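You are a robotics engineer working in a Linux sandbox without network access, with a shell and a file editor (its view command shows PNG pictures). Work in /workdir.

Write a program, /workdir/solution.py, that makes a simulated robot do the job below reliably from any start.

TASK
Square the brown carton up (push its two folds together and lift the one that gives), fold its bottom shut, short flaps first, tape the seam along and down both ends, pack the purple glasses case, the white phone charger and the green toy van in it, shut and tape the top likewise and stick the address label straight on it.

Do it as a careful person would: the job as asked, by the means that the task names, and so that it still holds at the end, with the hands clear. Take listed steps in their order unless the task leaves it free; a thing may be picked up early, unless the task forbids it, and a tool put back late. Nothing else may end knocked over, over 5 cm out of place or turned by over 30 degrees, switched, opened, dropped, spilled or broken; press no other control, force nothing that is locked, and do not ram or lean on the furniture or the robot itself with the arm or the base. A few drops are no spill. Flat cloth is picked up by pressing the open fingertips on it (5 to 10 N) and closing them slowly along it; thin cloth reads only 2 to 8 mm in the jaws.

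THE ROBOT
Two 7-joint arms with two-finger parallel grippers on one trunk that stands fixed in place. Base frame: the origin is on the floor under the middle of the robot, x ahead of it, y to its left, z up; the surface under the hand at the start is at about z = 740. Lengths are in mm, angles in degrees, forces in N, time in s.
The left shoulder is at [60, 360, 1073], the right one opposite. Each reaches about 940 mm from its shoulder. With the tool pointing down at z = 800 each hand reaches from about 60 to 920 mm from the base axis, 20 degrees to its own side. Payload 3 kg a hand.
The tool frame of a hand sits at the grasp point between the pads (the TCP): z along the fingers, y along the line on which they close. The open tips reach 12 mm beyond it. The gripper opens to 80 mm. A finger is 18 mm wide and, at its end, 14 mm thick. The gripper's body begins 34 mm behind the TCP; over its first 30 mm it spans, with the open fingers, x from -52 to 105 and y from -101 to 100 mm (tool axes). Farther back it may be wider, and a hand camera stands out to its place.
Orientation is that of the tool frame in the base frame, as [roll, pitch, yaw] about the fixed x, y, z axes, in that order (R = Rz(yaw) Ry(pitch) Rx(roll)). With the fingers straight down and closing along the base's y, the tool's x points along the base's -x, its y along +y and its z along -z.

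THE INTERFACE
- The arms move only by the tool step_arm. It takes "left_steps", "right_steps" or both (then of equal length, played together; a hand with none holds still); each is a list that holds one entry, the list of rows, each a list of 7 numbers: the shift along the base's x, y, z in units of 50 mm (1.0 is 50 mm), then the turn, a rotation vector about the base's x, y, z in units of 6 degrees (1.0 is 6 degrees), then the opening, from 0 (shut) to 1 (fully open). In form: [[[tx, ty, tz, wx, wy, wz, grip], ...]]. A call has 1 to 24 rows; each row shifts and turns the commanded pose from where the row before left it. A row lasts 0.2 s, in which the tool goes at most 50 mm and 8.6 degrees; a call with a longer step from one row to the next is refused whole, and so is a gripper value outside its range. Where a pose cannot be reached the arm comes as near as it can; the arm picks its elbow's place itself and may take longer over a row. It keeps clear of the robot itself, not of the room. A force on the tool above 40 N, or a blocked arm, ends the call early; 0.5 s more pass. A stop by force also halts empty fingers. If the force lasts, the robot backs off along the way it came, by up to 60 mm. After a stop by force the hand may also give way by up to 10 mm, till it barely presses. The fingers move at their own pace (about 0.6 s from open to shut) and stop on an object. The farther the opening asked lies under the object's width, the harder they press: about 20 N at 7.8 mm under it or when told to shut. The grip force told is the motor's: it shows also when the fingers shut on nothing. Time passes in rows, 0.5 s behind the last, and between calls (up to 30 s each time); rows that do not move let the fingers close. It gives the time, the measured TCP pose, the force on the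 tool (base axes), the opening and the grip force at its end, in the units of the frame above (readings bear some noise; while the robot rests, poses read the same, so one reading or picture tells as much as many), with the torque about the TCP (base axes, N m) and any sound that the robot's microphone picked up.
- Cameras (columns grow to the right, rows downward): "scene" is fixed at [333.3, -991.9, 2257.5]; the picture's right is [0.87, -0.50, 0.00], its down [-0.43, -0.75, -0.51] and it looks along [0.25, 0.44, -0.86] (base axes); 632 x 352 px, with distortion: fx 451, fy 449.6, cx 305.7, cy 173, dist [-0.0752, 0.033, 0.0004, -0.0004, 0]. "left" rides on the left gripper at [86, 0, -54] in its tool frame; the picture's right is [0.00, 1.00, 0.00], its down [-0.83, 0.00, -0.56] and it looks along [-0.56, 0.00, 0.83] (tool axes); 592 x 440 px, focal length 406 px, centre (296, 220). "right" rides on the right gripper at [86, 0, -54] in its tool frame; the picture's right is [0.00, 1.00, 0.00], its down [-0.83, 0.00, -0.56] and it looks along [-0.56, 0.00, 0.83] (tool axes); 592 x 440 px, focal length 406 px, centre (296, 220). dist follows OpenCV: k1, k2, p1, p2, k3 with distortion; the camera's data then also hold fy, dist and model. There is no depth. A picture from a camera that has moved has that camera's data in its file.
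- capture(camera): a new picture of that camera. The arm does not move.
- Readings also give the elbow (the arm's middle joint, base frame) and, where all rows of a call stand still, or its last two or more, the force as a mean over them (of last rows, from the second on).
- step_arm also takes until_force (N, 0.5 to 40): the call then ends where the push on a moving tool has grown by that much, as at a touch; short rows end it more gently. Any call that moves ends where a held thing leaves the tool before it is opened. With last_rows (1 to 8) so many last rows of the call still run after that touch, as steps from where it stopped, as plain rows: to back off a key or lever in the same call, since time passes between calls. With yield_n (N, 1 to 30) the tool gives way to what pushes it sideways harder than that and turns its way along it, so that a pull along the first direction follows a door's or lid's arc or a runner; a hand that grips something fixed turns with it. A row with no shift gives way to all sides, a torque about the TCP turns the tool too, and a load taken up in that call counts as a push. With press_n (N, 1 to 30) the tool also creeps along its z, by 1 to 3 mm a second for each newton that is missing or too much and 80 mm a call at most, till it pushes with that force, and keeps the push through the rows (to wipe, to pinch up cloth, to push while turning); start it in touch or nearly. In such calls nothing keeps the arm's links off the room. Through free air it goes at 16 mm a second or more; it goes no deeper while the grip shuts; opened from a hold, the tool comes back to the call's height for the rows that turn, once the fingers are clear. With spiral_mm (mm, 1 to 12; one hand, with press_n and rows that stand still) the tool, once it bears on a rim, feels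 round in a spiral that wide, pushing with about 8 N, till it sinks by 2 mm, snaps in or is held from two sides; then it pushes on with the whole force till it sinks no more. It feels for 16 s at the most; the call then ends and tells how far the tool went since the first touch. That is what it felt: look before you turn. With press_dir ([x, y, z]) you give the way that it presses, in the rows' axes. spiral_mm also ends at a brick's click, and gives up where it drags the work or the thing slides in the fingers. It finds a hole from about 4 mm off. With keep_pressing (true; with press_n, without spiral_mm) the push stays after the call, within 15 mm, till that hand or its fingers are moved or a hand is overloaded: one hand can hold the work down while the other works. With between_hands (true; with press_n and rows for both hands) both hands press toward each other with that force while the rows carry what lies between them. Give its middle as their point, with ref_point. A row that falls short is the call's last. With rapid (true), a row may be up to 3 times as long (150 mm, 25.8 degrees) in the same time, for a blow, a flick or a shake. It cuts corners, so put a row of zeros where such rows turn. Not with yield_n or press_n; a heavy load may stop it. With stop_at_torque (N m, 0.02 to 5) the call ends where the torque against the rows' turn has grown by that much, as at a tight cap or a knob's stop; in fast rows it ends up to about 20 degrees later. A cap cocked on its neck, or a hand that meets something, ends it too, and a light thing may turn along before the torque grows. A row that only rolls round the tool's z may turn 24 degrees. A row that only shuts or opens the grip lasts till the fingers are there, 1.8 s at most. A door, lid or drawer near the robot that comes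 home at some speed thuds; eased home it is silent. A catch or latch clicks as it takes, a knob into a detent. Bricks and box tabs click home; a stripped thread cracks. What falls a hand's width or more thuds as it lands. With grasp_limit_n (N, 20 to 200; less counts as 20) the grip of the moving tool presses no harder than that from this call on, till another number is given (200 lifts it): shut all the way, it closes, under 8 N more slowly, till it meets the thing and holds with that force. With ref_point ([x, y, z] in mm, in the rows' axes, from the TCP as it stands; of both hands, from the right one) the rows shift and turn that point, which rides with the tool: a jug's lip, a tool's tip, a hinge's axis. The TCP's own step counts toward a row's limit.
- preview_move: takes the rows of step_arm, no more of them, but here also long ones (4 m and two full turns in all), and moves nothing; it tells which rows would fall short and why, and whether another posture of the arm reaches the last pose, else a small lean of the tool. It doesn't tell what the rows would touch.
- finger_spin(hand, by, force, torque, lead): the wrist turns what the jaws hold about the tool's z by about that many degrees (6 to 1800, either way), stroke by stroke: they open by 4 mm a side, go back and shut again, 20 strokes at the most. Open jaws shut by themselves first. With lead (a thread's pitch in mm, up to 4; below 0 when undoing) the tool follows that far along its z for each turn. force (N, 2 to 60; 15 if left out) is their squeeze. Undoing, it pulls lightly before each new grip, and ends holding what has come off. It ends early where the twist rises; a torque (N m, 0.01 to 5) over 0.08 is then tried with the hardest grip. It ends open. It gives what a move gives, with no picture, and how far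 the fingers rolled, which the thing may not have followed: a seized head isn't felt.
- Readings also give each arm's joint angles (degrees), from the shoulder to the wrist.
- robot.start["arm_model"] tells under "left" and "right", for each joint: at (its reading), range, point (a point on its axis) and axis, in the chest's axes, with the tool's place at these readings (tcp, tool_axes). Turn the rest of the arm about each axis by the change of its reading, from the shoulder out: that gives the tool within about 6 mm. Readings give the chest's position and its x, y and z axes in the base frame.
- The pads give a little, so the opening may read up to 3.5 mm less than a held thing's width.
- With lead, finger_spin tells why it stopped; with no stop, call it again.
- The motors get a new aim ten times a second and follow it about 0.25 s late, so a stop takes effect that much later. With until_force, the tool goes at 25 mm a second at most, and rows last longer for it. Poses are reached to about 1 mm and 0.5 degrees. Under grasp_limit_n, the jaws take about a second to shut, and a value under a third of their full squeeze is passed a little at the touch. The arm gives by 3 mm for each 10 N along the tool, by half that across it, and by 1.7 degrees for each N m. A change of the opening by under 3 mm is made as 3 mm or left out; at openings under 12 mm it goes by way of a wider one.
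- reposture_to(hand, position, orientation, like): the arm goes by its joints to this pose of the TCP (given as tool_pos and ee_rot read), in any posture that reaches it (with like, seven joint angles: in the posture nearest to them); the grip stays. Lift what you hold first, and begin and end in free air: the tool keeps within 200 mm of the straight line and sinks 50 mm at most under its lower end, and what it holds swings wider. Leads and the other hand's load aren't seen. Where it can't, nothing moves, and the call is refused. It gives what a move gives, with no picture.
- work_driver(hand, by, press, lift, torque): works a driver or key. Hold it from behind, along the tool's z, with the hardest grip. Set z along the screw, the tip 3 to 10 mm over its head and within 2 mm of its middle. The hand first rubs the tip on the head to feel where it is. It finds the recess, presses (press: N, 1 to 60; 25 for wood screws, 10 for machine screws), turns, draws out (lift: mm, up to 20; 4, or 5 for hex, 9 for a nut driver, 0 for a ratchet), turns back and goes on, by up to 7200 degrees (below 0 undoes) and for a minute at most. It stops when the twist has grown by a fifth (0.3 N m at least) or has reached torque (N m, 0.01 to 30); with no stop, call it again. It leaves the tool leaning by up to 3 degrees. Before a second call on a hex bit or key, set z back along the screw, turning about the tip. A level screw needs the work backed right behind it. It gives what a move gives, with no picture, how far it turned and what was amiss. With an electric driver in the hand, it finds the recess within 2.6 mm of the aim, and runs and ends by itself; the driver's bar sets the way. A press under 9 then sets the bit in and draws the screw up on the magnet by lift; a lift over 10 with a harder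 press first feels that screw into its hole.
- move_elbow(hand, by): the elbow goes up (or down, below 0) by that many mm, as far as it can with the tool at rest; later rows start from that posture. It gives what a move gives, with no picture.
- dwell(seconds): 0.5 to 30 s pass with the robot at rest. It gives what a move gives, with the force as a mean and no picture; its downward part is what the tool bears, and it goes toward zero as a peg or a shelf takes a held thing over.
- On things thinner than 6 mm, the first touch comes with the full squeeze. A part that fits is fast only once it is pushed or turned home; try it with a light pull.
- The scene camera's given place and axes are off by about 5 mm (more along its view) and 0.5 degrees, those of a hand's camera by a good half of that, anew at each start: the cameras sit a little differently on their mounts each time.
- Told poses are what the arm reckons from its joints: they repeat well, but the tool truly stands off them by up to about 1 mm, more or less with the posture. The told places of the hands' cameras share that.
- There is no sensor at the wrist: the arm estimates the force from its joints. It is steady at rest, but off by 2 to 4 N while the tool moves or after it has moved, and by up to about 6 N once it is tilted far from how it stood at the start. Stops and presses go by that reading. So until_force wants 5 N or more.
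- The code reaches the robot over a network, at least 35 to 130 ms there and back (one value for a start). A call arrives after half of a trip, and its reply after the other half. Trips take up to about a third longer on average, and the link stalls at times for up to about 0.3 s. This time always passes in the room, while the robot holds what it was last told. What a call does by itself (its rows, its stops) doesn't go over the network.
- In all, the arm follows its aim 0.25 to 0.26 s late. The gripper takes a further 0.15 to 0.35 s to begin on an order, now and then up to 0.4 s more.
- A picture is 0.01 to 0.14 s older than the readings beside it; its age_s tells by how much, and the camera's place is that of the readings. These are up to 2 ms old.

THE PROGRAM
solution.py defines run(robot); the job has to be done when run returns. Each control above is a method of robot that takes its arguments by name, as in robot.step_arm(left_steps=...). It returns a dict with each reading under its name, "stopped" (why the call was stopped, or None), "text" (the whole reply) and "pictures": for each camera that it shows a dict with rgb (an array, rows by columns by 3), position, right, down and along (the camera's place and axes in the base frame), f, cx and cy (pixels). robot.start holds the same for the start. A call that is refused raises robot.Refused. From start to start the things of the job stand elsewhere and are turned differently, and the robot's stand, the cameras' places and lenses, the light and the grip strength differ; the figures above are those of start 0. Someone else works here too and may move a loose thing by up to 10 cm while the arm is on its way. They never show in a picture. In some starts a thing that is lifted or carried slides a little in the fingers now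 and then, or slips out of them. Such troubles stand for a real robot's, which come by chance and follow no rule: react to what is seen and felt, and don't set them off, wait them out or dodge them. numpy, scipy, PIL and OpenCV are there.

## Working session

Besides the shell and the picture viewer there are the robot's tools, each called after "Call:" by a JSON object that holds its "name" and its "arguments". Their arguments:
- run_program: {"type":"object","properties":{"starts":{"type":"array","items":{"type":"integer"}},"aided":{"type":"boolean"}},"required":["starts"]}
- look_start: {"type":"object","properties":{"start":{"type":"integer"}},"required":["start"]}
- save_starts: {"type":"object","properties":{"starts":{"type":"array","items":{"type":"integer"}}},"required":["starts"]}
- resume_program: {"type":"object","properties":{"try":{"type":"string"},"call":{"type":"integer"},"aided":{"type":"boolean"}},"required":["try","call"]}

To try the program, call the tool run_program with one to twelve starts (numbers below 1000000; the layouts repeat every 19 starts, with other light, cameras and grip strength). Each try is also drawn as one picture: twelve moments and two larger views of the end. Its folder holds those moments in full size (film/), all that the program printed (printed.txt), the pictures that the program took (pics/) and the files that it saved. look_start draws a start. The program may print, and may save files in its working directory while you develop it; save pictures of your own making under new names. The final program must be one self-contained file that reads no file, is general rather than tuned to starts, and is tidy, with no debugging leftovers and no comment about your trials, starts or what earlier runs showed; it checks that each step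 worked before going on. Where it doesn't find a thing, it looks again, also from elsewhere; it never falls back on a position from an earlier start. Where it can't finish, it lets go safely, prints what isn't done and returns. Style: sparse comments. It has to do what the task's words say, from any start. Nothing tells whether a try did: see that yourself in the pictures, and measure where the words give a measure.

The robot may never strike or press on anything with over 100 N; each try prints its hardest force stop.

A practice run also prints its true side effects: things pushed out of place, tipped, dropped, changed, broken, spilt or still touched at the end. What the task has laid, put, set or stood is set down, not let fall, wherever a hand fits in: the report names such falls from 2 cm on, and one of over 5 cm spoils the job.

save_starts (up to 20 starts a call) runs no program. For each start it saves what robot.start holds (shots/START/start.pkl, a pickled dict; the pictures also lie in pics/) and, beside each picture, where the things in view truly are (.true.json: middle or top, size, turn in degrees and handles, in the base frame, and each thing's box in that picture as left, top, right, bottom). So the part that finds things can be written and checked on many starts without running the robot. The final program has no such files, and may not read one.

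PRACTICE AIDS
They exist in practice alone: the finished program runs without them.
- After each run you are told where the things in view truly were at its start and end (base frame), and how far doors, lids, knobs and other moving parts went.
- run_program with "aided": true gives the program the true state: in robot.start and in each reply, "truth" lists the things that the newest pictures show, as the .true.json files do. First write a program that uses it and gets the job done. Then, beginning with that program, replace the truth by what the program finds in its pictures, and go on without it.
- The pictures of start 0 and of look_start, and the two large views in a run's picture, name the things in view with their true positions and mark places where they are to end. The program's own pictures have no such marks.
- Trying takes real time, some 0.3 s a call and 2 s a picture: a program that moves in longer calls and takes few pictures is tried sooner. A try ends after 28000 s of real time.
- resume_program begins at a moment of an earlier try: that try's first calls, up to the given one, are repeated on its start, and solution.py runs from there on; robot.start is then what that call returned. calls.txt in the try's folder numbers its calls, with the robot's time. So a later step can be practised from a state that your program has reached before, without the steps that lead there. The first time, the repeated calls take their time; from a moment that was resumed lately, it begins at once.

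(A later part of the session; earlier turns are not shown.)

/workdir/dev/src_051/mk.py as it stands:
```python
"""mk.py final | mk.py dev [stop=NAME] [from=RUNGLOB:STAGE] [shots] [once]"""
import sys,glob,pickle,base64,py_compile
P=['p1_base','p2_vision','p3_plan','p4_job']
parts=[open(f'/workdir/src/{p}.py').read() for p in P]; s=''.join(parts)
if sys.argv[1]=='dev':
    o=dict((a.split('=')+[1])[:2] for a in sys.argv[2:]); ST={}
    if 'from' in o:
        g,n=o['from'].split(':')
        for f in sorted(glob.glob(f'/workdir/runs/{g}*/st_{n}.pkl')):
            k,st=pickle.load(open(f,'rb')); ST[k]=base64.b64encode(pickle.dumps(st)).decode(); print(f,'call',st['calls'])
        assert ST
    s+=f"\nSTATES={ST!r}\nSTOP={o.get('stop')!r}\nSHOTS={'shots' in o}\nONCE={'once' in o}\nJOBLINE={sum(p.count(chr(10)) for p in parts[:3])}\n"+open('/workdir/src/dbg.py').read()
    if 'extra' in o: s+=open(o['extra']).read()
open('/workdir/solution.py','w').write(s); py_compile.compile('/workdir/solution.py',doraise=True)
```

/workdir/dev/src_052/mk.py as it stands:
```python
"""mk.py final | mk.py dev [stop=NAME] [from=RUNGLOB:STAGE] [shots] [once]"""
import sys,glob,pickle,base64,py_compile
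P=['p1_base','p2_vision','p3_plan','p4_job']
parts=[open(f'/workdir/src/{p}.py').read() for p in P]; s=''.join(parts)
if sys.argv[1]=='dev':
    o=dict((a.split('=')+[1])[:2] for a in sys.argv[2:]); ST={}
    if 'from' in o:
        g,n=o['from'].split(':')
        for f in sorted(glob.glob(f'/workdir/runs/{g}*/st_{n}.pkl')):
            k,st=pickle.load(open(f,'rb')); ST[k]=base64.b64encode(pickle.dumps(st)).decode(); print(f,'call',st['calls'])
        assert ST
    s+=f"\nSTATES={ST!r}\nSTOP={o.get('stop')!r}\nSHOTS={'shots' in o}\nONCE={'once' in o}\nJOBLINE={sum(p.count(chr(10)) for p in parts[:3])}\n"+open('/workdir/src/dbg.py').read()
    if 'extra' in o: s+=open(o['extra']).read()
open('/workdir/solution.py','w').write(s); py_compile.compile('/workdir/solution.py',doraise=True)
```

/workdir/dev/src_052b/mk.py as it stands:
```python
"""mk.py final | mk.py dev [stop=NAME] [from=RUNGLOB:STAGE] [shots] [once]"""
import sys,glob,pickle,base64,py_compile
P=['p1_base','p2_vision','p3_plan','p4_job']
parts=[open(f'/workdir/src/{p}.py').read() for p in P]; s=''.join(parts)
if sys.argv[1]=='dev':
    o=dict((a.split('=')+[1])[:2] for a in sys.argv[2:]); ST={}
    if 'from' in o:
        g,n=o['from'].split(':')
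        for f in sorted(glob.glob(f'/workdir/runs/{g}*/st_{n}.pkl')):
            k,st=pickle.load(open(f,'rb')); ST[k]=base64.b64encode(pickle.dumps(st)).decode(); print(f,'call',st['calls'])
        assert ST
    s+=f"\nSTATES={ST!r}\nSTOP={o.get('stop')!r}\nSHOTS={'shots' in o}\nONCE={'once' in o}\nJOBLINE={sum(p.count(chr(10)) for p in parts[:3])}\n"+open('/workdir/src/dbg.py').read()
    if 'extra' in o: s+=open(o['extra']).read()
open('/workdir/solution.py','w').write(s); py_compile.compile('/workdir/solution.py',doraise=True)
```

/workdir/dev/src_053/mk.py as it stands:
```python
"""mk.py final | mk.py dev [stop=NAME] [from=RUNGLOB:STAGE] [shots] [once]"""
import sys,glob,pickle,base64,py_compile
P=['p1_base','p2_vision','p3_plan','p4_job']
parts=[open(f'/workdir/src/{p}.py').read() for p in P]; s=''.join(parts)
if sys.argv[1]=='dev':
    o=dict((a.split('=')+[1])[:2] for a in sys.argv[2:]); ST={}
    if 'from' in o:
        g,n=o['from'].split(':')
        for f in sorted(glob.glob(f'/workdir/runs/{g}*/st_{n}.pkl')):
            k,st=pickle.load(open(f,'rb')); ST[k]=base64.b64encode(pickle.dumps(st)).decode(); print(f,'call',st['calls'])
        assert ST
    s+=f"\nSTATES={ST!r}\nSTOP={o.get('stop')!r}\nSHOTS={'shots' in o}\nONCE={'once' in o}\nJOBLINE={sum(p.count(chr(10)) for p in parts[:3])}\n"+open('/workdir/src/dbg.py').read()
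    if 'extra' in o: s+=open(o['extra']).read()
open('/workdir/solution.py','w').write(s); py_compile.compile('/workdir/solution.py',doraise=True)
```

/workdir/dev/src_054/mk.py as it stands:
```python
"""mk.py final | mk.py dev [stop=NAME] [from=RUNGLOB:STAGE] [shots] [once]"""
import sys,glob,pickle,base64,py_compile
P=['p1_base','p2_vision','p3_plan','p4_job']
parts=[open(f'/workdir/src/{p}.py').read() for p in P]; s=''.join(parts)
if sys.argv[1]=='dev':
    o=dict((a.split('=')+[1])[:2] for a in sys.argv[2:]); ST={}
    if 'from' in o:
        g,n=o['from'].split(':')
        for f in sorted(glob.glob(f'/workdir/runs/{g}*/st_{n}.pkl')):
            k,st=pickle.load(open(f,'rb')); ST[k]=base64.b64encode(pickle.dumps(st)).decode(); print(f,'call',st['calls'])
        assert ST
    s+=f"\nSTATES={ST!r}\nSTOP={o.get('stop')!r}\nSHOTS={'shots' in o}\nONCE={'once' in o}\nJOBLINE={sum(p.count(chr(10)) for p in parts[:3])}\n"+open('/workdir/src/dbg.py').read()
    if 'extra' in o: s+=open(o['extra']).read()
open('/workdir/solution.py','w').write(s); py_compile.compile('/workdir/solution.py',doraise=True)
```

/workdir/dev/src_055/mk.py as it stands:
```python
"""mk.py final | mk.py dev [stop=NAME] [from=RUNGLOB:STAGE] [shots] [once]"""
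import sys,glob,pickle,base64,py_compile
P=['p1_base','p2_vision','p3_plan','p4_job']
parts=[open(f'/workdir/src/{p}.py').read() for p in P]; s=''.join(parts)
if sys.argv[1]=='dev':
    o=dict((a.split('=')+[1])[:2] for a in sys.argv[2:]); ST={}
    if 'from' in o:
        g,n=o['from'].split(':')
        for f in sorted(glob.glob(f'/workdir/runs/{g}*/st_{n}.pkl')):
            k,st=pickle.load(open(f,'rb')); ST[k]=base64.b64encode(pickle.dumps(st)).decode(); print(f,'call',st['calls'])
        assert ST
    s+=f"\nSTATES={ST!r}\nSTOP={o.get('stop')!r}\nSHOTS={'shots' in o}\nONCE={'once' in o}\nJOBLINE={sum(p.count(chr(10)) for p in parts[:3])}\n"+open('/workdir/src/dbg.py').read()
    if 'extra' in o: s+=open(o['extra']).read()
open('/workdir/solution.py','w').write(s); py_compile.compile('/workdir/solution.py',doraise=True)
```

```bash
cd /workdir; cp -r src dev/src_056; python3 src/mk.py dev
```

```text
(no output)
```

Call:
{"name": "run_program", "arguments": {"starts": [187,188,189,190,191,192,193,194,195,196,204,180], "aided": true}}

```text
start 187: the program ran to its end; ended at 779 s after 361 calls; force stops 0; side effects: none; picture: runs/056_start187/film.png
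truly, at the start (base frame, mm): brown carton middle [693.0, -227.0, 742.0], turned -64.0 degrees; purple glasses case middle [657.0, -10.0, 758.0], turned -11.0 degrees; brown carton inside top [653.0, -246.0, 828.0], turned -64.0 degrees; white phone charger middle [638.0, 228.0, 754.0], turned 46.0 degrees; green toy van middle [722.0, 131.0, 759.0], turned 4.0 degrees; address label middle [843.0, 53.0, 815.0], turned -120.0 degrees; brown carton left bottom flap middle [597.0, -235.0, 749.0], turned to 0.0 degrees (shut 90.0, open 0.0); brown carton front bottom flap middle [609.0, -268.0, 742.0], turned to 0.0 degrees (shut 90.0, open 0.0); brown carton left wall middle [677.0, -195.0, 749.0], turned to 2.0 degrees (shut 90.0, open 0.0); brown carton back bottom flap middle [684.0, -421.0, 752.0], turned to 0.0 degrees (shut 90.0, open 0.0); label feeder middle [866.0, 40.0, 777.0], turned -120.0 degrees; brown carton right bottom flap middle [703.0, -450.0, 745.0], turned to -0.0 degrees (shut 90.0, open 0.0); brown carton back wall middle [768.0, -379.0, 752.0], turned to 178.0 degrees (shut 90.0, open 0.0); brown carton left top flap middle [758.0, -156.0, 749.0], turned to 0.0 degrees (shut 90.0, open 0.0); brown carton front top flap middle [777.0, -185.0, 742.0], turned to 0.0 degrees (shut 90.0, open 0.0)
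truly, at the end (base frame, mm): brown carton middle [646.0, -218.0, 792.0], turned 180.0 degrees; address label middle [635.0, -173.0, 845.0], turned -90.0 degrees; brown carton back top flap middle [642.0, -87.0, 843.0], turned to 90.2 degrees (shut 90.0, open 0.0); brown carton right top flap middle [565.0, -130.0, 839.0], turned to 89.9 degrees (shut 90.0, open 0.0); brown carton front top flap middle [646.0, -175.0, 843.0], turned to 90.2 degrees (shut 90.0, open 0.0); brown carton left top flap middle [723.0, -132.0, 839.0], turned to 89.9 degrees (shut 90.0, open 0.0); brown carton back wall middle [642.0, -44.0, 792.0], turned to 91.7 degrees (shut 90.0, open 0.0); brown carton right wall middle [522.0, -131.0, 792.0], turned to 88.3 degrees (shut 90.0, open 0.0); brown carton left wall middle [766.0, -131.0, 792.0], turned to 88.3 degrees (shut 90.0, open 0.0); label feeder middle [866.0, 40.0, 777.0], turned -120.0 degrees
truly, parts that move: brown carton left bottom flap turns from 90 (shut) to 0 (open) degrees: 0 at the start, -57.8 to 160.7 on the way, 89.7 at the end; brown carton front bottom flap turns from 90 (shut) to 0 (open) degrees: 0 at the start, -0.4 to 90.3 on the way, 90 at the end; brown carton left wall turns from 90 (shut) to 0 (open) degrees: 2 at the start, 2 to 133.8 on the way, 88.3 at the end; brown carton back bottom flap turns from 90 (shut) to 0 (open) degrees: 0 at the start, -11.4 to 90.3 on the way, 90 at the end; brown carton right bottom flap turns from 90 (shut) to 0 (open) degrees: -0 at the start, -31.4 to 164.2 on the way, 89.7 at the end; brown carton back wall turns from 90 (shut) to 0 (open) degrees: 178 at the start, 46.2 to 178 on the way, 91.7 at the end; brown carton left top flap turns from 90 (shut) to 0 (open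) degrees: 0 at the start, -1.4 to 125.7 on the way, 89.9 at the end; brown carton front top flap turns from 90 (shut) to 0 (open) degrees: 0 at the start, -45.4 to 90.3 on the way, 90.2 at the end
ALL DONE 779

start 188: the program ran to its end; ended at 828 s after 382 calls; force stops 0; side effects: none; picture: runs/056_start188/film.png
truly, at the start (base frame, mm): brown carton middle [735.0, -285.0, 742.0], turned -90.0 degrees; purple glasses case middle [737.0, 104.0, 758.0], turned -166.0 degrees; brown carton inside top [690.0, -285.0, 828.0], turned -90.0 degrees; white phone charger middle [680.0, -72.0, 754.0], turned -105.0 degrees; green toy van middle [781.0, -38.0, 759.0], turned -8.0 degrees; address label middle [875.0, -45.0, 815.0], turned -90.0 degrees; brown carton front bottom flap middle [641.0, -285.0, 742.0], turned to 0.0 degrees (shut 90.0, open 0.0); brown carton back bottom flap middle [641.0, -455.0, 752.0], turned to 0.0 degrees (shut 90.0, open 0.0); brown carton left bottom flap middle [645.0, -250.0, 749.0], turned to 0.0 degrees (shut 90.0, open 0.0); brown carton right bottom flap middle [645.0, -490.0, 745.0], turned to -0.0 degrees (shut 90.0, open 0.0); brown carton back wall middle [735.0, -455.0, 752.0], turned to 178.0 degrees (shut 90.0, open 0.0); brown carton left wall middle [735.0, -250.0, 749.0], turned to 2.0 degrees (shut 90.0, open 0.0)
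truly, at the end (base frame, mm): brown carton middle [649.0, -290.0, 792.0], turned 180.0 degrees; address label middle [641.0, -248.0, 845.0], turned -90.0 degrees; brown carton back top flap middle [644.0, -160.0, 843.0], turned to 90.2 degrees (shut 90.0, open 0.0); brown carton right top flap middle [567.0, -202.0, 839.0], turned to 89.9 degrees (shut 90.0, open 0.0); brown carton front top flap middle [649.0, -247.0, 843.0], turned to 90.2 degrees (shut 90.0, open 0.0); brown carton left top flap middle [725.0, -205.0, 839.0], turned to 89.9 degrees (shut 90.0, open 0.0); brown carton back wall middle [644.0, -117.0, 792.0], turned to 91.9 degrees (shut 90.0, open 0.0); brown carton right wall middle [524.0, -203.0, 792.0], turned to 88.1 degrees (shut 90.0, open 0.0); brown carton left wall middle [768.0, -204.0, 792.0], turned to 88.1 degrees (shut 90.0, open 0.0); label feeder middle [901.0, -45.0, 777.0], turned -90.0 degrees
truly, parts that move: brown carton front bottom flap turns from 90 (shut) to 0 (open) degrees: 0 at the start, -0.6 to 90.3 on the way, 90 at the end; brown carton back bottom flap turns from 90 (shut) to 0 (open) degrees: 0 at the start, -11.3 to 90.3 on the way, 90 at the end; brown carton left bottom flap turns from 90 (shut) to 0 (open) degrees: 0 at the start, -58.4 to 161.7 on the way, 89.7 at the end; brown carton right bottom flap turns from 90 (shut) to 0 (open) degrees: -0 at the start, -31.5 to 165.9 on the way, 89.7 at the end; brown carton back wall turns from 90 (shut) to 0 (open) degrees: 178 at the start, 45.7 to 178 on the way, 91.9 at the end; brown carton left wall turns from 90 (shut) to 0 (open) degrees: 2 at the start, 2 to 134.3 on the way, 88.1 at the end; brown carton left top flap turns from 90 (shut) to 0 (open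) degrees: 0 at the start, -1.5 to 125.4 on the way, 89.9 at the end; brown carton front top flap turns from 90 (shut) to 0 (open) degrees: 0 at the start, -43.9 to 90.3 on the way, 90.2 at the end
FAILED tape_bottom stopped in row 17 (right hand): the held thing left the tool; the commanded pose is now the measured one
ALL DONE 828

start 189: the program ran to its end; ended at 856 s after 400 calls; force stops 0; side effects: none; picture: runs/056_start189/film.png
truly, at the start (base frame, mm): brown carton middle [702.0, -265.0, 742.0], turned -80.0 degrees; purple glasses case middle [759.0, -34.0, 758.0], turned 22.0 degrees; brown carton inside top [658.0, -272.0, 828.0], turned -80.0 degrees; white phone charger middle [594.0, -55.0, 754.0], turned 34.0 degrees; green toy van middle [735.0, 140.0, 759.0], turned 68.0 degrees; address label middle [892.0, 64.0, 815.0], turned -90.0 degrees; brown carton left bottom flap middle [607.0, -245.0, 749.0], turned to 0.0 degrees (shut 90.0, open 0.0); brown carton front bottom flap middle [609.0, -280.0, 742.0], turned to 0.0 degrees (shut 90.0, open 0.0); brown carton back bottom flap middle [638.0, -448.0, 752.0], turned to 0.0 degrees (shut 90.0, open 0.0); brown carton left wall middle [696.0, -230.0, 749.0], turned to 2.0 degrees (shut 90.0, open 0.0); brown carton back wall middle [730.0, -432.0, 752.0], turned to 178.0 degrees (shut 90.0, open 0.0); brown carton left top flap middle [785.0, -215.0, 749.0], turned to 0.0 degrees (shut 90.0, open 0.0); brown carton front top flap middle [794.0, -249.0, 742.0], turned to 0.0 degrees (shut 90.0, open 0.0); brown carton back top flap middle [823.0, -416.0, 752.0], turned to 0.0 degrees (shut 90.0, open 0.0)
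truly, at the end (base frame, mm): brown carton middle [666.0, -215.0, 792.0], turned 174.0 degrees; address label middle [664.0, -170.0, 845.0], turned -96.0 degrees; brown carton back top flap middle [674.0, -85.0, 843.0], turned to 90.2 degrees (shut 90.0, open 0.0); brown carton right top flap middle [594.0, -118.0, 839.0], turned to 89.9 degrees (shut 90.0, open 0.0); brown carton front top flap middle [671.0, -172.0, 843.0], turned to 90.2 degrees (shut 90.0, open 0.0); brown carton back wall middle [679.0, -42.0, 792.0], turned to 92.1 degrees (shut 90.0, open 0.0); brown carton left top flap middle [751.0, -138.0, 839.0], turned to 89.9 degrees (shut 90.0, open 0.0); brown carton right wall middle [551.0, -115.0, 792.0], turned to 87.9 degrees (shut 90.0, open 0.0); brown carton left wall middle [794.0, -142.0, 792.0], turned to 87.9 degrees (shut 90.0, open 0.0); label feeder middle [920.0, 64.0, 777.0], turned -89.0 degrees
truly, parts that move: brown carton left bottom flap turns from 90 (shut) to 0 (open) degrees: 0 at the start, -57.9 to 164.6 on the way, 89.7 at the end; brown carton front bottom flap turns from 90 (shut) to 0 (open) degrees: 0 at the start, -0.5 to 90.3 on the way, 90 at the end; brown carton back bottom flap turns from 90 (shut) to 0 (open) degrees: 0 at the start, -14.7 to 90.3 on the way, 90 at the end; brown carton left wall turns from 90 (shut) to 0 (open) degrees: 2 at the start, 2 to 134.5 on the way, 87.9 at the end; brown carton back wall turns from 90 (shut) to 0 (open) degrees: 178 at the start, 45.5 to 178 on the way, 92.1 at the end; brown carton left top flap turns from 90 (shut) to 0 (open) degrees: 0 at the start, -1.4 to 123.9 on the way, 89.9 at the end; brown carton front top flap turns from 90 (shut) to 0 (open) degrees: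 0 at the start, -44.5 to 90.3 on the way, 90.2 at the end; brown carton back top flap turns from 90 (shut) to 0 (open) degrees: 0 at the start, -60 to 90.3 on the way, 90.2 at the end
ALL DONE 856

start 190: the program ran to its end; ended at 761 s after 363 calls; force stops 0; side effects: none; picture: runs/056_start190/film.png
truly, at the start (base frame, mm): brown carton middle [734.0, -226.0, 742.0], turned -98.0 degrees; purple glasses case middle [782.0, 36.0, 758.0], turned 115.0 degrees; brown carton inside top [690.0, -219.0, 828.0], turned -98.0 degrees; white phone charger middle [649.0, 32.0, 754.0], turned 61.0 degrees; green toy van middle [744.0, 227.0, 759.0], turned 109.0 degrees; address label middle [915.0, 83.0, 815.0], turned -87.0 degrees; brown carton back bottom flap middle [616.0, -380.0, 752.0], turned to 0.0 degrees (shut 90.0, open 0.0); brown carton front bottom flap middle [641.0, -212.0, 742.0], turned to 0.0 degrees (shut 90.0, open 0.0); brown carton left bottom flap middle [650.0, -178.0, 749.0], turned to 0.0 degrees (shut 90.0, open 0.0); brown carton right bottom flap middle [615.0, -415.0, 745.0], turned to -0.0 degrees (shut 90.0, open 0.0); brown carton back wall middle [709.0, -394.0, 752.0], turned to 178.0 degrees (shut 90.0, open 0.0); brown carton left wall middle [739.0, -191.0, 749.0], turned to 2.0 degrees (shut 90.0, open 0.0); brown carton right wall middle [704.0, -429.0, 745.0], turned to 2.0 degrees (shut 90.0, open 0.0)
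truly, at the end (base frame, mm): brown carton middle [651.0, -215.0, 792.0], turned -180.0 degrees; address label middle [639.0, -170.0, 845.0], turned -90.0 degrees; brown carton back top flap middle [646.0, -84.0, 843.0], turned to 90.2 degrees (shut 90.0, open 0.0); brown carton right top flap middle [570.0, -127.0, 839.0], turned to 89.9 degrees (shut 90.0, open 0.0); brown carton front top flap middle [651.0, -172.0, 843.0], turned to 90.2 degrees (shut 90.0, open 0.0); brown carton left top flap middle [727.0, -129.0, 839.0], turned to 89.9 degrees (shut 90.0, open 0.0); brown carton back wall middle [646.0, -41.0, 792.0], turned to 91.7 degrees (shut 90.0, open 0.0); brown carton right wall middle [527.0, -128.0, 792.0], turned to 88.3 degrees (shut 90.0, open 0.0); brown carton left wall middle [770.0, -127.0, 792.0], turned to 88.3 degrees (shut 90.0, open 0.0)
truly, parts that move: brown carton back bottom flap turns from 90 (shut) to 0 (open) degrees: 0 at the start, -16 to 90.3 on the way, 90 at the end; brown carton front bottom flap turns from 90 (shut) to 0 (open) degrees: 0 at the start, -0.4 to 90.3 on the way, 90 at the end; brown carton left bottom flap turns from 90 (shut) to 0 (open) degrees: 0 at the start, -57.8 to 159.3 on the way, 89.7 at the end; brown carton right bottom flap turns from 90 (shut) to 0 (open) degrees: -0 at the start, -31.2 to 163.7 on the way, 89.7 at the end; brown carton back wall turns from 90 (shut) to 0 (open) degrees: 178 at the start, 46.4 to 178 on the way, 91.7 at the end; brown carton left wall turns from 90 (shut) to 0 (open) degrees: 2 at the start, 2 to 133.6 on the way, 88.3 at the end; brown carton right wall turns from 90 (shut) to 0 (open) degrees: 2 at the start, 2 to 133.6 on the way, 88.3 at the end; brown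 carton left top flap turns from 90 (shut) to 0 (open) degrees: 0 at the start, -1.5 to 124 on the way, 89.9 at the end
ALL DONE 760

start 191: the program ran to its end; ended at 804 s after 391 calls; force stops 0; side effects: none; picture: runs/056_start191/film.png
truly, at the start (base frame, mm): brown carton middle [753.0, -230.0, 742.0], turned -80.0 degrees; purple glasses case middle [601.0, -3.0, 758.0], turned -114.0 degrees; brown carton inside top [709.0, -237.0, 828.0], turned -80.0 degrees; white phone charger middle [724.0, 218.0, 754.0], turned 82.0 degrees; green toy van middle [729.0, 80.0, 759.0], turned -132.0 degrees; address label middle [860.0, 94.0, 815.0], turned -101.0 degrees; brown carton back bottom flap middle [689.0, -413.0, 752.0], turned to 0.0 degrees (shut 90.0, open 0.0); brown carton front bottom flap middle [660.0, -246.0, 742.0], turned to 0.0 degrees (shut 90.0, open 0.0); brown carton left bottom flap middle [658.0, -210.0, 749.0], turned to 0.0 degrees (shut 90.0, open 0.0); brown carton right bottom flap middle [699.0, -447.0, 745.0], turned to -0.0 degrees (shut 90.0, open 0.0); brown carton back wall middle [782.0, -397.0, 752.0], turned to 178.0 degrees (shut 90.0, open 0.0); brown carton left wall middle [747.0, -195.0, 749.0], turned to 2.0 degrees (shut 90.0, open 0.0); label feeder middle [886.0, 89.0, 777.0], turned -101.0 degrees; brown carton right wall middle [788.0, -432.0, 745.0], turned to 2.0 degrees (shut 90.0, open 0.0)
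truly, at the end (base frame, mm): brown carton middle [648.0, -215.0, 792.0], turned -180.0 degrees; address label middle [644.0, -172.0, 845.0], turned -90.0 degrees; brown carton back top flap middle [642.0, -85.0, 843.0], turned to 90.2 degrees (shut 90.0, open 0.0); brown carton right top flap middle [566.0, -128.0, 839.0], turned to 89.9 degrees (shut 90.0, open 0.0); brown carton front top flap middle [648.0, -172.0, 843.0], turned to 90.2 degrees (shut 90.0, open 0.0); brown carton left top flap middle [723.0, -129.0, 839.0], turned to 89.9 degrees (shut 90.0, open 0.0); brown carton back wall middle [642.0, -42.0, 792.0], turned to 91.7 degrees (shut 90.0, open 0.0); brown carton right wall middle [523.0, -129.0, 792.0], turned to 88.3 degrees (shut 90.0, open 0.0); brown carton left wall middle [767.0, -127.0, 792.0], turned to 88.3 degrees (shut 90.0, open 0.0); label feeder middle [886.0, 89.0, 777.0], turned -101.0 degrees
truly, parts that move: brown carton back bottom flap turns from 90 (shut) to 0 (open) degrees: 0 at the start, -12.7 to 90.3 on the way, 90 at the end; brown carton front bottom flap turns from 90 (shut) to 0 (open) degrees: 0 at the start, -0.3 to 90.3 on the way, 90 at the end; brown carton left bottom flap turns from 90 (shut) to 0 (open) degrees: 0 at the start, -58 to 161 on the way, 89.7 at the end; brown carton right bottom flap turns from 90 (shut) to 0 (open) degrees: -0 at the start, -31.6 to 164.9 on the way, 89.7 at the end; brown carton back wall turns from 90 (shut) to 0 (open) degrees: 178 at the start, 45.5 to 178 on the way, 91.7 at the end; brown carton left wall turns from 90 (shut) to 0 (open) degrees: 2 at the start, 2 to 134.5 on the way, 88.3 at the end; brown carton right wall turns from 90 (shut) to 0 (open) degrees: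 2 at the start, 2 to 134.5 on the way, 88.3 at the end; brown carton left top flap turns from 90 (shut) to 0 (open) degrees: 0 at the start, -1.5 to 123.6 on the way, 89.9 at the end
ALL DONE 804

start 192: the program ran to its end; ended at 776 s after 373 calls; force stops 0; side effects: none; picture: runs/056_start192/film.png
truly, at the start (base frame, mm): brown carton middle [673.0, -188.0, 742.0], turned -85.0 degrees; purple glasses case middle [773.0, 156.0, 758.0], turned -98.0 degrees; brown carton inside top [628.0, -192.0, 828.0], turned -85.0 degrees; white phone charger middle [628.0, 61.0, 754.0], turned -18.0 degrees; green toy van middle [662.0, 226.0, 759.0], turned -12.0 degrees; address label middle [879.0, 119.0, 815.0], turned -81.0 degrees; brown carton back bottom flap middle [594.0, -366.0, 752.0], turned to 0.0 degrees (shut 90.0, open 0.0); brown carton back wall middle [687.0, -358.0, 752.0], turned to 178.0 degrees (shut 90.0, open 0.0); brown carton front bottom flap middle [579.0, -196.0, 742.0], turned to 0.0 degrees (shut 90.0, open 0.0); brown carton left bottom flap middle [580.0, -161.0, 749.0], turned to 0.0 degrees (shut 90.0, open 0.0); brown carton back top flap middle [781.0, -349.0, 752.0], turned to 0.0 degrees (shut 90.0, open 0.0); brown carton left wall middle [670.0, -153.0, 749.0], turned to 2.0 degrees (shut 90.0, open 0.0); brown carton front top flap middle [766.0, -180.0, 742.0], turned to 0.0 degrees (shut 90.0, open 0.0); brown carton left top flap middle [759.0, -146.0, 749.0], turned to 0.0 degrees (shut 90.0, open 0.0)
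truly, at the end (base frame, mm): brown carton middle [655.0, -214.0, 792.0], turned -179.0 degrees; address label middle [645.0, -170.0, 845.0], turned -89.0 degrees; brown carton back top flap middle [648.0, -84.0, 843.0], turned to 90.2 degrees (shut 90.0, open 0.0); brown carton right top flap middle [573.0, -127.0, 839.0], turned to 89.9 degrees (shut 90.0, open 0.0); brown carton front top flap middle [655.0, -171.0, 843.0], turned to 90.2 degrees (shut 90.0, open 0.0); brown carton left top flap middle [730.0, -127.0, 839.0], turned to 89.9 degrees (shut 90.0, open 0.0); brown carton back wall middle [648.0, -41.0, 792.0], turned to 91.7 degrees (shut 90.0, open 0.0); brown carton right wall middle [530.0, -129.0, 792.0], turned to 88.3 degrees (shut 90.0, open 0.0); brown carton left wall middle [773.0, -125.0, 792.0], turned to 88.3 degrees (shut 90.0, open 0.0)
truly, parts that move: brown carton back bottom flap turns from 90 (shut) to 0 (open) degrees: 0 at the start, -27.5 to 90.3 on the way, 90 at the end; brown carton back wall turns from 90 (shut) to 0 (open) degrees: 178 at the start, 45.1 to 178 on the way, 91.7 at the end; brown carton front bottom flap turns from 90 (shut) to 0 (open) degrees: 0 at the start, -0.4 to 90.3 on the way, 90 at the end; brown carton left bottom flap turns from 90 (shut) to 0 (open) degrees: 0 at the start, -58.5 to 160.8 on the way, 89.7 at the end; brown carton back top flap turns from 90 (shut) to 0 (open) degrees: 0 at the start, -60.1 to 90.3 on the way, 90.2 at the end; brown carton left wall turns from 90 (shut) to 0 (open) degrees: 2 at the start, 2 to 134.9 on the way, 88.3 at the end; brown carton front top flap turns from 90 (shut) to 0 (open) degrees: 0 at the start, -44.2 to 90.3 on the way, 90.2 at the end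; brown carton left top flap turns from 90 (shut) to 0 (open) degrees: 0 at the start, -1.7 to 124 on the way, 89.9 at the end
FAILED pack_charger stopped in row 4 (left hand): the held thing left the tool; the commanded pose is now the measured one
ALL DONE 776

start 193: the program ran to its end; ended at 771 s after 366 calls; force stops 0; side effects: none; picture: runs/056_start193/film.png
truly, at the start (base frame, mm): brown carton middle [735.0, -185.0, 742.0], turned -90.0 degrees; purple glasses case middle [772.0, 22.0, 758.0], turned 69.0 degrees; brown carton inside top [690.0, -185.0, 828.0], turned -90.0 degrees; white phone charger middle [627.0, 19.0, 754.0], turned -128.0 degrees; green toy van middle [809.0, 180.0, 759.0], turned 50.0 degrees; address label middle [875.0, 55.0, 815.0], turned -90.0 degrees; brown carton back bottom flap middle [641.0, -355.0, 752.0], turned to 0.0 degrees (shut 90.0, open 0.0); brown carton right bottom flap middle [645.0, -390.0, 745.0], turned to -0.0 degrees (shut 90.0, open 0.0); brown carton front bottom flap middle [641.0, -185.0, 742.0], turned to 0.0 degrees (shut 90.0, open 0.0); brown carton back wall middle [735.0, -355.0, 752.0], turned to 178.0 degrees (shut 90.0, open 0.0); brown carton left bottom flap middle [645.0, -150.0, 749.0], turned to 0.0 degrees (shut 90.0, open 0.0); brown carton left wall middle [735.0, -150.0, 749.0], turned to 2.0 degrees (shut 90.0, open 0.0); brown carton back top flap middle [829.0, -355.0, 752.0], turned to 0.0 degrees (shut 90.0, open 0.0); brown carton front top flap middle [829.0, -185.0, 742.0], turned to 0.0 degrees (shut 90.0, open 0.0); brown carton left top flap middle [825.0, -150.0, 749.0], turned to 0.0 degrees (shut 90.0, open 0.0); red tape gun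 middle [749.0, -596.0, 769.0], turned 10.0 degrees
truly, at the end (base frame, mm): brown carton middle [650.0, -218.0, 792.0], turned -180.0 degrees; address label middle [639.0, -173.0, 845.0], turned -90.0 degrees; brown carton back top flap middle [645.0, -88.0, 843.0], turned to 90.2 degrees (shut 90.0, open 0.0); brown carton right top flap middle [569.0, -131.0, 839.0], turned to 89.9 degrees (shut 90.0, open 0.0); brown carton front top flap middle [650.0, -175.0, 843.0], turned to 90.2 degrees (shut 90.0, open 0.0); brown carton left top flap middle [726.0, -132.0, 839.0], turned to 89.9 degrees (shut 90.0, open 0.0); brown carton back wall middle [645.0, -45.0, 792.0], turned to 91.6 degrees (shut 90.0, open 0.0); brown carton right wall middle [525.0, -132.0, 792.0], turned to 88.4 degrees (shut 90.0, open 0.0); brown carton left wall middle [769.0, -131.0, 792.0], turned to 88.4 degrees (shut 90.0, open 0.0); label feeder middle [901.0, 55.0, 777.0], turned -90.0 degrees; red tape gun middle [749.0, -594.0, 769.0], turned 9.0 degrees
truly, parts that move: brown carton back bottom flap turns from 90 (shut) to 0 (open) degrees: 0 at the start, -26.5 to 90.3 on the way, 90 at the end; brown carton right bottom flap turns from 90 (shut) to 0 (open) degrees: -0 at the start, -31 to 165.1 on the way, 89.7 at the end; brown carton front bottom flap turns from 90 (shut) to 0 (open) degrees: 0 at the start, -0.1 to 90.3 on the way, 90 at the end; brown carton back wall turns from 90 (shut) to 0 (open) degrees: 178 at the start, 46 to 178 on the way, 91.6 at the end; brown carton left bottom flap turns from 90 (shut) to 0 (open) degrees: 0 at the start, -58.1 to 161.9 on the way, 89.7 at the end; brown carton left wall turns from 90 (shut) to 0 (open) degrees: 2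 at the start, 2 to 134 on the way, 88.4 at the end; brown carton back top flap turns from 90 (shut) to 0 (open) degrees: 0 at the start, -61.1 to 90.3 on the way, 90.2 at the end; brown carton front top flap turns from 90 (shut) to 0 (open) degrees: 0 at the start, -44.4 to 90.3 on the way, 90.2 at the end
ALL DONE 771

start 194: the program ran to its end; ended at 803 s after 382 calls; force stops 0; side effects: none; picture: runs/056_start194/film.png
truly, at the start (base frame, mm): brown carton middle [668.0, -215.0, 742.0], turned -89.0 degrees; purple glasses case middle [645.0, 13.0, 758.0], turned 10.0 degrees; brown carton inside top [624.0, -216.0, 828.0], turned -89.0 degrees; white phone charger middle [663.0, 118.0, 754.0], turned -102.0 degrees; green toy van middle [670.0, 193.0, 759.0], turned -166.0 degrees; address label middle [815.0, 106.0, 815.0], turned -102.0 degrees; brown carton front bottom flap middle [575.0, -217.0, 742.0], turned to 0.0 degrees (shut 90.0, open 0.0); brown carton left bottom flap middle [578.0, -182.0, 749.0], turned to 0.0 degrees (shut 90.0, open 0.0); brown carton back bottom flap middle [579.0, -387.0, 752.0], turned to 0.0 degrees (shut 90.0, open 0.0); brown carton left wall middle [668.0, -179.0, 749.0], turned to 2.0 degrees (shut 90.0, open 0.0); brown carton back wall middle [673.0, -384.0, 752.0], turned to 178.0 degrees (shut 90.0, open 0.0); brown carton left top flap middle [757.0, -177.0, 749.0], turned to 0.0 degrees (shut 90.0, open 0.0); label feeder middle [841.0, 100.0, 777.0], turned -102.0 degrees; brown carton front top flap middle [762.0, -212.0, 742.0], turned to 0.0 degrees (shut 90.0, open 0.0); brown carton back top flap middle [766.0, -382.0, 752.0], turned to 0.0 degrees (shut 90.0, open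 0.0)
truly, at the end (base frame, mm): brown carton middle [648.0, -217.0, 792.0], turned 180.0 degrees; address label middle [640.0, -174.0, 845.0], turned -90.0 degrees; brown carton back top flap middle [642.0, -87.0, 843.0], turned to 90.2 degrees (shut 90.0, open 0.0); brown carton right top flap middle [566.0, -129.0, 839.0], turned to 89.9 degrees (shut 90.0, open 0.0); brown carton front top flap middle [648.0, -174.0, 843.0], turned to 90.2 degrees (shut 90.0, open 0.0); brown carton left top flap middle [724.0, -132.0, 839.0], turned to 89.9 degrees (shut 90.0, open 0.0); brown carton back wall middle [642.0, -44.0, 792.0], turned to 92.3 degrees (shut 90.0, open 0.0); brown carton right wall middle [523.0, -130.0, 792.0], turned to 87.7 degrees (shut 90.0, open 0.0); brown carton left wall middle [767.0, -131.0, 792.0], turned to 87.7 degrees (shut 90.0, open 0.0); label feeder middle [841.0, 100.0, 777.0], turned -102.0 degrees
truly, parts that move: brown carton front bottom flap turns from 90 (shut) to 0 (open) degrees: 0 at the start, -0.1 to 90.3 on the way, 90 at the end; brown carton left bottom flap turns from 90 (shut) to 0 (open) degrees: 0 at the start, -58.2 to 160.2 on the way, 89.7 at the end; brown carton back bottom flap turns from 90 (shut) to 0 (open) degrees: 0 at the start, -26.9 to 90.3 on the way, 90 at the end; brown carton left wall turns from 90 (shut) to 0 (open) degrees: 2 at the start, 2 to 134.5 on the way, 87.7 at the end; brown carton back wall turns from 90 (shut) to 0 (open) degrees: 178 at the start, 45.5 to 178 on the way, 92.3 at the end; brown carton left top flap turns from 90 (shut) to 0 (open) degrees: 0 at the start, -1.5 to 125 on the way, 89.9 at the end; brown carton front top flap turns from 90 (shut) to 0 (open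) degrees: 0 at the start, -45.2 to 90.3 on the way, 90.2 at the end; brown carton back top flap turns from 90 (shut) to 0 (open) degrees: 0 at the start, -60.8 to 90.3 on the way, 90.2 at the end
ALL DONE 802

start 195: the program ran to its end; ended at 805 s after 374 calls; force stops 0; side effects: none; picture: runs/056_start195/film.png
truly, at the start (base frame, mm): brown carton middle [735.0, -185.0, 742.0], turned -90.0 degrees; purple glasses case middle [750.0, 209.0, 758.0], turned 165.0 degrees; brown carton inside top [690.0, -185.0, 828.0], turned -90.0 degrees; white phone charger middle [586.0, 60.0, 754.0], turned -84.0 degrees; green toy van middle [751.0, -32.0, 759.0], turned 0.0 degrees; address label middle [875.0, 55.0, 815.0], turned -90.0 degrees; brown carton back bottom flap middle [641.0, -355.0, 752.0], turned to 0.0 degrees (shut 90.0, open 0.0); brown carton right bottom flap middle [645.0, -390.0, 745.0], turned to -0.0 degrees (shut 90.0, open 0.0); brown carton front bottom flap middle [641.0, -185.0, 742.0], turned to 0.0 degrees (shut 90.0, open 0.0); brown carton left bottom flap middle [645.0, -150.0, 749.0], turned to 0.0 degrees (shut 90.0, open 0.0); brown carton back wall middle [735.0, -355.0, 752.0], turned to 178.0 degrees (shut 90.0, open 0.0); brown carton left wall middle [735.0, -150.0, 749.0], turned to 2.0 degrees (shut 90.0, open 0.0)
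truly, at the end (base frame, mm): brown carton middle [652.0, -214.0, 792.0], turned -179.0 degrees; address label middle [645.0, -171.0, 845.0], turned -88.0 degrees; brown carton back top flap middle [645.0, -83.0, 843.0], turned to 90.2 degrees (shut 90.0, open 0.0); brown carton right top flap middle [570.0, -127.0, 839.0], turned to 89.9 degrees (shut 90.0, open 0.0); brown carton front top flap middle [651.0, -171.0, 843.0], turned to 90.2 degrees (shut 90.0, open 0.0); brown carton left top flap middle [727.0, -127.0, 839.0], turned to 89.9 degrees (shut 90.0, open 0.0); brown carton back wall middle [645.0, -40.0, 792.0], turned to 91.7 degrees (shut 90.0, open 0.0); brown carton right wall middle [527.0, -129.0, 792.0], turned to 88.3 degrees (shut 90.0, open 0.0); brown carton left wall middle [770.0, -125.0, 792.0], turned to 88.3 degrees (shut 90.0, open 0.0); label feeder middle [901.0, 55.0, 777.0], turned -90.0 degrees; red tape gun middle [750.0, -596.0, 769.0], turned 9.0 degrees
truly, parts that move: brown carton back bottom flap turns from 90 (shut) to 0 (open) degrees: 0 at the start, -15.1 to 90.3 on the way, 90 at the end; brown carton right bottom flap turns from 90 (shut) to 0 (open) degrees: -0 at the start, -31.2 to 164.5 on the way, 89.7 at the end; brown carton front bottom flap turns from 90 (shut) to 0 (open) degrees: 0 at the start, -0.4 to 90.3 on the way, 90 at the end; brown carton left bottom flap turns from 90 (shut) to 0 (open) degrees: 0 at the start, -58.1 to 161.9 on the way, 89.7 at the end; brown carton back wall turns from 90 (shut) to 0 (open) degrees: 178 at the start, 45.2 to 178 on the way, 91.7 at the end; brown carton left wall turns from 90 (shut) to 0 (open) degrees: 2 at the start, 2 to 134.8 on the way, 88.3 at the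 end; brown carton left top flap turns from 90 (shut) to 0 (open) degrees: 0 at the start, -1.5 to 123.8 on the way, 89.9 at the end; brown carton front top flap turns from 90 (shut) to 0 (open) degrees: 0 at the start, -44.5 to 90.3 on the way, 90.2 at the end
ALL DONE 805

start 196: the program ran to its end; ended at 762 s after 360 calls; force stops 0; side effects: none; picture: runs/056_start196/film.png
truly, at the start (base frame, mm): brown carton middle [735.0, -285.0, 742.0], turned -90.0 degrees; purple glasses case middle [706.0, -63.0, 758.0], turned -179.0 degrees; brown carton inside top [690.0, -285.0, 828.0], turned -90.0 degrees; white phone charger middle [687.0, 76.0, 754.0], turned 103.0 degrees; green toy van middle [788.0, 75.0, 759.0], turned 22.0 degrees; address label middle [875.0, -45.0, 815.0], turned -90.0 degrees; brown carton back bottom flap middle [641.0, -455.0, 752.0], turned to 0.0 degrees (shut 90.0, open 0.0); brown carton front bottom flap middle [641.0, -285.0, 742.0], turned to 0.0 degrees (shut 90.0, open 0.0); brown carton left bottom flap middle [645.0, -250.0, 749.0], turned to 0.0 degrees (shut 90.0, open 0.0); brown carton back wall middle [735.0, -455.0, 752.0], turned to 178.0 degrees (shut 90.0, open 0.0); brown carton left wall middle [735.0, -250.0, 749.0], turned to 2.0 degrees (shut 90.0, open 0.0); brown carton back top flap middle [829.0, -455.0, 752.0], turned to 0.0 degrees (shut 90.0, open 0.0); brown carton front top flap middle [829.0, -285.0, 742.0], turned to 0.0 degrees (shut 90.0, open 0.0); brown carton left top flap middle [825.0, -250.0, 749.0], turned to 0.0 degrees (shut 90.0, open 0.0)
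truly, at the end (base frame, mm): brown carton middle [653.0, -289.0, 792.0], turned -179.0 degrees; address label middle [640.0, -242.0, 845.0], turned -89.0 degrees; brown carton back top flap middle [647.0, -158.0, 843.0], turned to 90.2 degrees (shut 90.0, open 0.0); brown carton right top flap middle [571.0, -202.0, 839.0], turned to 89.9 degrees (shut 90.0, open 0.0); brown carton front top flap middle [653.0, -246.0, 843.0], turned to 90.2 degrees (shut 90.0, open 0.0); brown carton left top flap middle [729.0, -202.0, 839.0], turned to 89.9 degrees (shut 90.0, open 0.0); brown carton back wall middle [647.0, -115.0, 792.0], turned to 91.7 degrees (shut 90.0, open 0.0); brown carton right wall middle [528.0, -203.0, 792.0], turned to 88.3 degrees (shut 90.0, open 0.0); brown carton left wall middle [772.0, -201.0, 792.0], turned to 88.3 degrees (shut 90.0, open 0.0); label feeder middle [901.0, -45.0, 777.0], turned -90.0 degrees
truly, parts that move: brown carton back bottom flap turns from 90 (shut) to 0 (open) degrees: 0 at the start, -13.9 to 90.3 on the way, 90 at the end; brown carton front bottom flap turns from 90 (shut) to 0 (open) degrees: 0 at the start, -0.3 to 90.3 on the way, 90 at the end; brown carton left bottom flap turns from 90 (shut) to 0 (open) degrees: 0 at the start, -58 to 163.6 on the way, 89.7 at the end; brown carton back wall turns from 90 (shut) to 0 (open) degrees: 178 at the start, 45.6 to 178 on the way, 91.7 at the end; brown carton left wall turns from 90 (shut) to 0 (open) degrees: 2 at the start, 2 to 134.4 on the way, 88.3 at the end; brown carton back top flap turns from 90 (shut) to 0 (open) degrees: 0 at the start, -60.8 to 90.3 on the way, 90.2 at the end; brown carton front top flap turns from 90 (shut) to 0 (open) degrees: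 0 at the start, -44.6 to 90.3 on the way, 90.2 at the end; brown carton left top flap turns from 90 (shut) to 0 (open) degrees: 0 at the start, -1.3 to 123.3 on the way, 89.9 at the end
ALL DONE 762

start 204: the program ran to its end; ended at 796 s after 385 calls; force stops 0; side effects: none; picture: runs/056_start204/film.png
truly, at the start (base frame, mm): brown carton middle [687.0, -119.0, 742.0], turned -85.0 degrees; purple glasses case middle [726.0, 109.0, 758.0], turned -27.0 degrees; brown carton inside top [642.0, -123.0, 828.0], turned -85.0 degrees; white phone charger middle [753.0, 244.0, 754.0], turned -110.0 degrees; green toy van middle [836.0, 256.0, 759.0], turned 99.0 degrees; address label middle [952.0, 202.0, 815.0], turned -100.0 degrees; brown carton back wall middle [701.0, -288.0, 752.0], turned to 178.0 degrees (shut 90.0, open 0.0); brown carton back bottom flap middle [607.0, -296.0, 752.0], turned to 0.0 degrees (shut 90.0, open 0.0); brown carton front bottom flap middle [593.0, -127.0, 742.0], turned to 0.0 degrees (shut 90.0, open 0.0); brown carton left wall middle [684.0, -84.0, 749.0], turned to 2.0 degrees (shut 90.0, open 0.0); brown carton left bottom flap middle [594.0, -91.0, 749.0], turned to 0.0 degrees (shut 90.0, open 0.0); brown carton back top flap middle [794.0, -280.0, 752.0], turned to 0.0 degrees (shut 90.0, open 0.0); brown carton front top flap middle [780.0, -111.0, 742.0], turned to 0.0 degrees (shut 90.0, open 0.0); brown carton left top flap middle [773.0, -76.0, 749.0], turned to 0.0 degrees (shut 90.0, open 0.0); red tape gun middle [884.0, -493.0, 769.0], turned 5.0 degrees; carton leaflet middle [1082.0, -170.0, 873.0], turned -79.0 degrees
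truly, at the end (base frame, mm): brown carton middle [663.0, -214.0, 792.0], turned 174.0 degrees; address label middle [657.0, -169.0, 845.0], turned -97.0 degrees; brown carton back top flap middle [672.0, -84.0, 843.0], turned to 90.2 degrees (shut 90.0, open 0.0); brown carton right top flap middle [592.0, -118.0, 839.0], turned to 89.9 degrees (shut 90.0, open 0.0); brown carton front top flap middle [668.0, -172.0, 843.0], turned to 90.2 degrees (shut 90.0, open 0.0); brown carton back wall middle [677.0, -41.0, 792.0], turned to 91.8 degrees (shut 90.0, open 0.0); brown carton left top flap middle [748.0, -138.0, 839.0], turned to 89.9 degrees (shut 90.0, open 0.0); brown carton right wall middle [549.0, -114.0, 792.0], turned to 88.2 degrees (shut 90.0, open 0.0); brown carton left wall middle [791.0, -141.0, 792.0], turned to 88.2 degrees (shut 90.0, open 0.0)
truly, parts that move: brown carton back wall turns from 90 (shut) to 0 (open) degrees: 178 at the start, 46.1 to 178 on the way, 91.8 at the end; brown carton back bottom flap turns from 90 (shut) to 0 (open) degrees: 0 at the start, -23.8 to 90.3 on the way, 90 at the end; brown carton front bottom flap turns from 90 (shut) to 0 (open) degrees: 0 at the start, -0.1 to 90.3 on the way, 90 at the end; brown carton left wall turns from 90 (shut) to 0 (open) degrees: 2 at the start, 2 to 133.9 on the way, 88.2 at the end; brown carton left bottom flap turns from 90 (shut) to 0 (open) degrees: 0 at the start, -57.7 to 160.9 on the way, 89.7 at the end; brown carton back top flap turns from 90 (shut) to 0 (open) degrees: 0 at the start, -59.9 to 90.3 on the way, 90.2 at the end; brown carton front top flap turns from 90 (shut) to 0 (open) degrees: 0 at the start, -44.4 to 90.3 on the way, 90.2 at the end;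 brown carton left top flap turns from 90 (shut) to 0 (open) degrees: 0 at the start, -1.7 to 124.6 on the way, 89.9 at the end
ALL DONE 796

start 180: the program ran to its end; ended at 740 s after 346 calls; force stops 0; side effects: none; picture: runs/056_start180/film.png
truly, at the start (base frame, mm): brown carton middle [735.0, -185.0, 742.0], turned -90.0 degrees; purple glasses case middle [675.0, 5.0, 758.0], turned 2.0 degrees; brown carton inside top [690.0, -185.0, 828.0], turned -90.0 degrees; white phone charger middle [598.0, 196.0, 754.0], turned 123.0 degrees; green toy van middle [699.0, 145.0, 759.0], turned -99.0 degrees; address label middle [875.0, 55.0, 815.0], turned -90.0 degrees; brown carton back bottom flap middle [641.0, -355.0, 752.0], turned to 0.0 degrees (shut 90.0, open 0.0); brown carton right bottom flap middle [645.0, -390.0, 745.0], turned to -0.0 degrees (shut 90.0, open 0.0); brown carton front bottom flap middle [641.0, -185.0, 742.0], turned to 0.0 degrees (shut 90.0, open 0.0); brown carton left bottom flap middle [645.0, -150.0, 749.0], turned to 0.0 degrees (shut 90.0, open 0.0); brown carton back wall middle [735.0, -355.0, 752.0], turned to 178.0 degrees (shut 90.0, open 0.0); brown carton right wall middle [735.0, -390.0, 745.0], turned to 2.0 degrees (shut 90.0, open 0.0); brown carton left wall middle [735.0, -150.0, 749.0], turned to 2.0 degrees (shut 90.0, open 0.0); brown carton back top flap middle [829.0, -355.0, 752.0], turned to 0.0 degrees (shut 90.0, open 0.0); brown carton right top flap middle [825.0, -390.0, 745.0], turned to -0.0 degrees (shut 90.0, open 0.0); brown carton front top flap middle [829.0, -185.0, 742.0], turned to 0.0 degrees (shut 90.0, open 0.0)
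truly, at the end (base frame, mm): brown carton middle [647.0, -217.0, 792.0], turned -180.0 degrees; address label middle [642.0, -172.0, 845.0], turned -89.0 degrees; brown carton back top flap middle [642.0, -87.0, 843.0], turned to 90.2 degrees (shut 90.0, open 0.0); brown carton right top flap middle [566.0, -130.0, 839.0], turned to 89.9 degrees (shut 90.0, open 0.0); brown carton front top flap middle [647.0, -174.0, 843.0], turned to 90.2 degrees (shut 90.0, open 0.0); brown carton left top flap middle [723.0, -131.0, 839.0], turned to 89.9 degrees (shut 90.0, open 0.0); brown carton back wall middle [642.0, -43.0, 792.0], turned to 91.6 degrees (shut 90.0, open 0.0); brown carton right wall middle [523.0, -131.0, 792.0], turned to 88.4 degrees (shut 90.0, open 0.0); brown carton left wall middle [766.0, -129.0, 792.0], turned to 88.4 degrees (shut 90.0, open 0.0); label feeder middle [901.0, 55.0, 777.0], turned -90.0 degrees; red tape gun middle [751.0, -595.0, 769.0], turned 9.0 degrees
truly, parts that move: brown carton back bottom flap turns from 90 (shut) to 0 (open) degrees: 0 at the start, -14.7 to 90.3 on the way, 90 at the end; brown carton right bottom flap turns from 90 (shut) to 0 (open) degrees: -0 at the start, -30.9 to 164 on the way, 89.7 at the end; brown carton front bottom flap turns from 90 (shut) to 0 (open) degrees: 0 at the start, -0.2 to 90.3 on the way, 90 at the end; brown carton left bottom flap turns from 90 (shut) to 0 (open) degrees: 0 at the start, -57.8 to 158.3 on the way, 89.7 at the end; brown carton back wall turns from 90 (shut) to 0 (open) degrees: 178 at the start, 46 to 178 on the way, 91.6 at the end; brown carton right wall turns from 90 (shut) to 0 (open) degrees: 2 at the start, 2 to 134 on the way, 88.4 at the end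; brown carton left wall turns from 90 (shut) to 0 (open) degrees: 2 at the start, 2 to 134 on the way, 88.4 at the end; brown carton back top flap turns from 90 (shut) to 0 (open) degrees: 0 at the start, -60.7 to 90.3 on the way, 90.2 at the end
ALL DONE 740
```

```bash
cd /workdir; for d in runs/056_*; do echo $(basename $d) $(grep -h shortflap $d/log.txt | tr -d '[]' | awk '{printf "%s/%s ", $3,$2}') leant $(grep -c leant $d/log.txt); done; python3 dev/tails.py '056_*'
```

```text
056_start180 0./360. 0./992. 0./474. 0./997. leant 0
056_start187 0./440. 0./984. 0./445. 0./977. leant 0
056_start188 0./434. 0./992. 0./472. 0./1011. leant 0
056_start189 0./141. 0./732. 0./286. 0./755. leant 0
056_start190 0./398. 0./967. 0./394. 0./993. leant 0
056_start191 0./451. 0./1030. 0./531. 0./1029. leant 0
056_start192 0./394. 0./1013. 0./454. 0./1015. leant 0
056_start193 0./372. 0./954. 0./359. 0./969. leant 0
056_start194 0./471. 0./1028. 0./515. 0./1037. leant 0
056_start195 0./378. 0./1012. 0./445. 0./1004. leant 0
056_start196 0./427. 0./986. 0./447. 0./992. leant 0
056_start204 0./217. 0./789. 0./311. 0./777. leant 0
```

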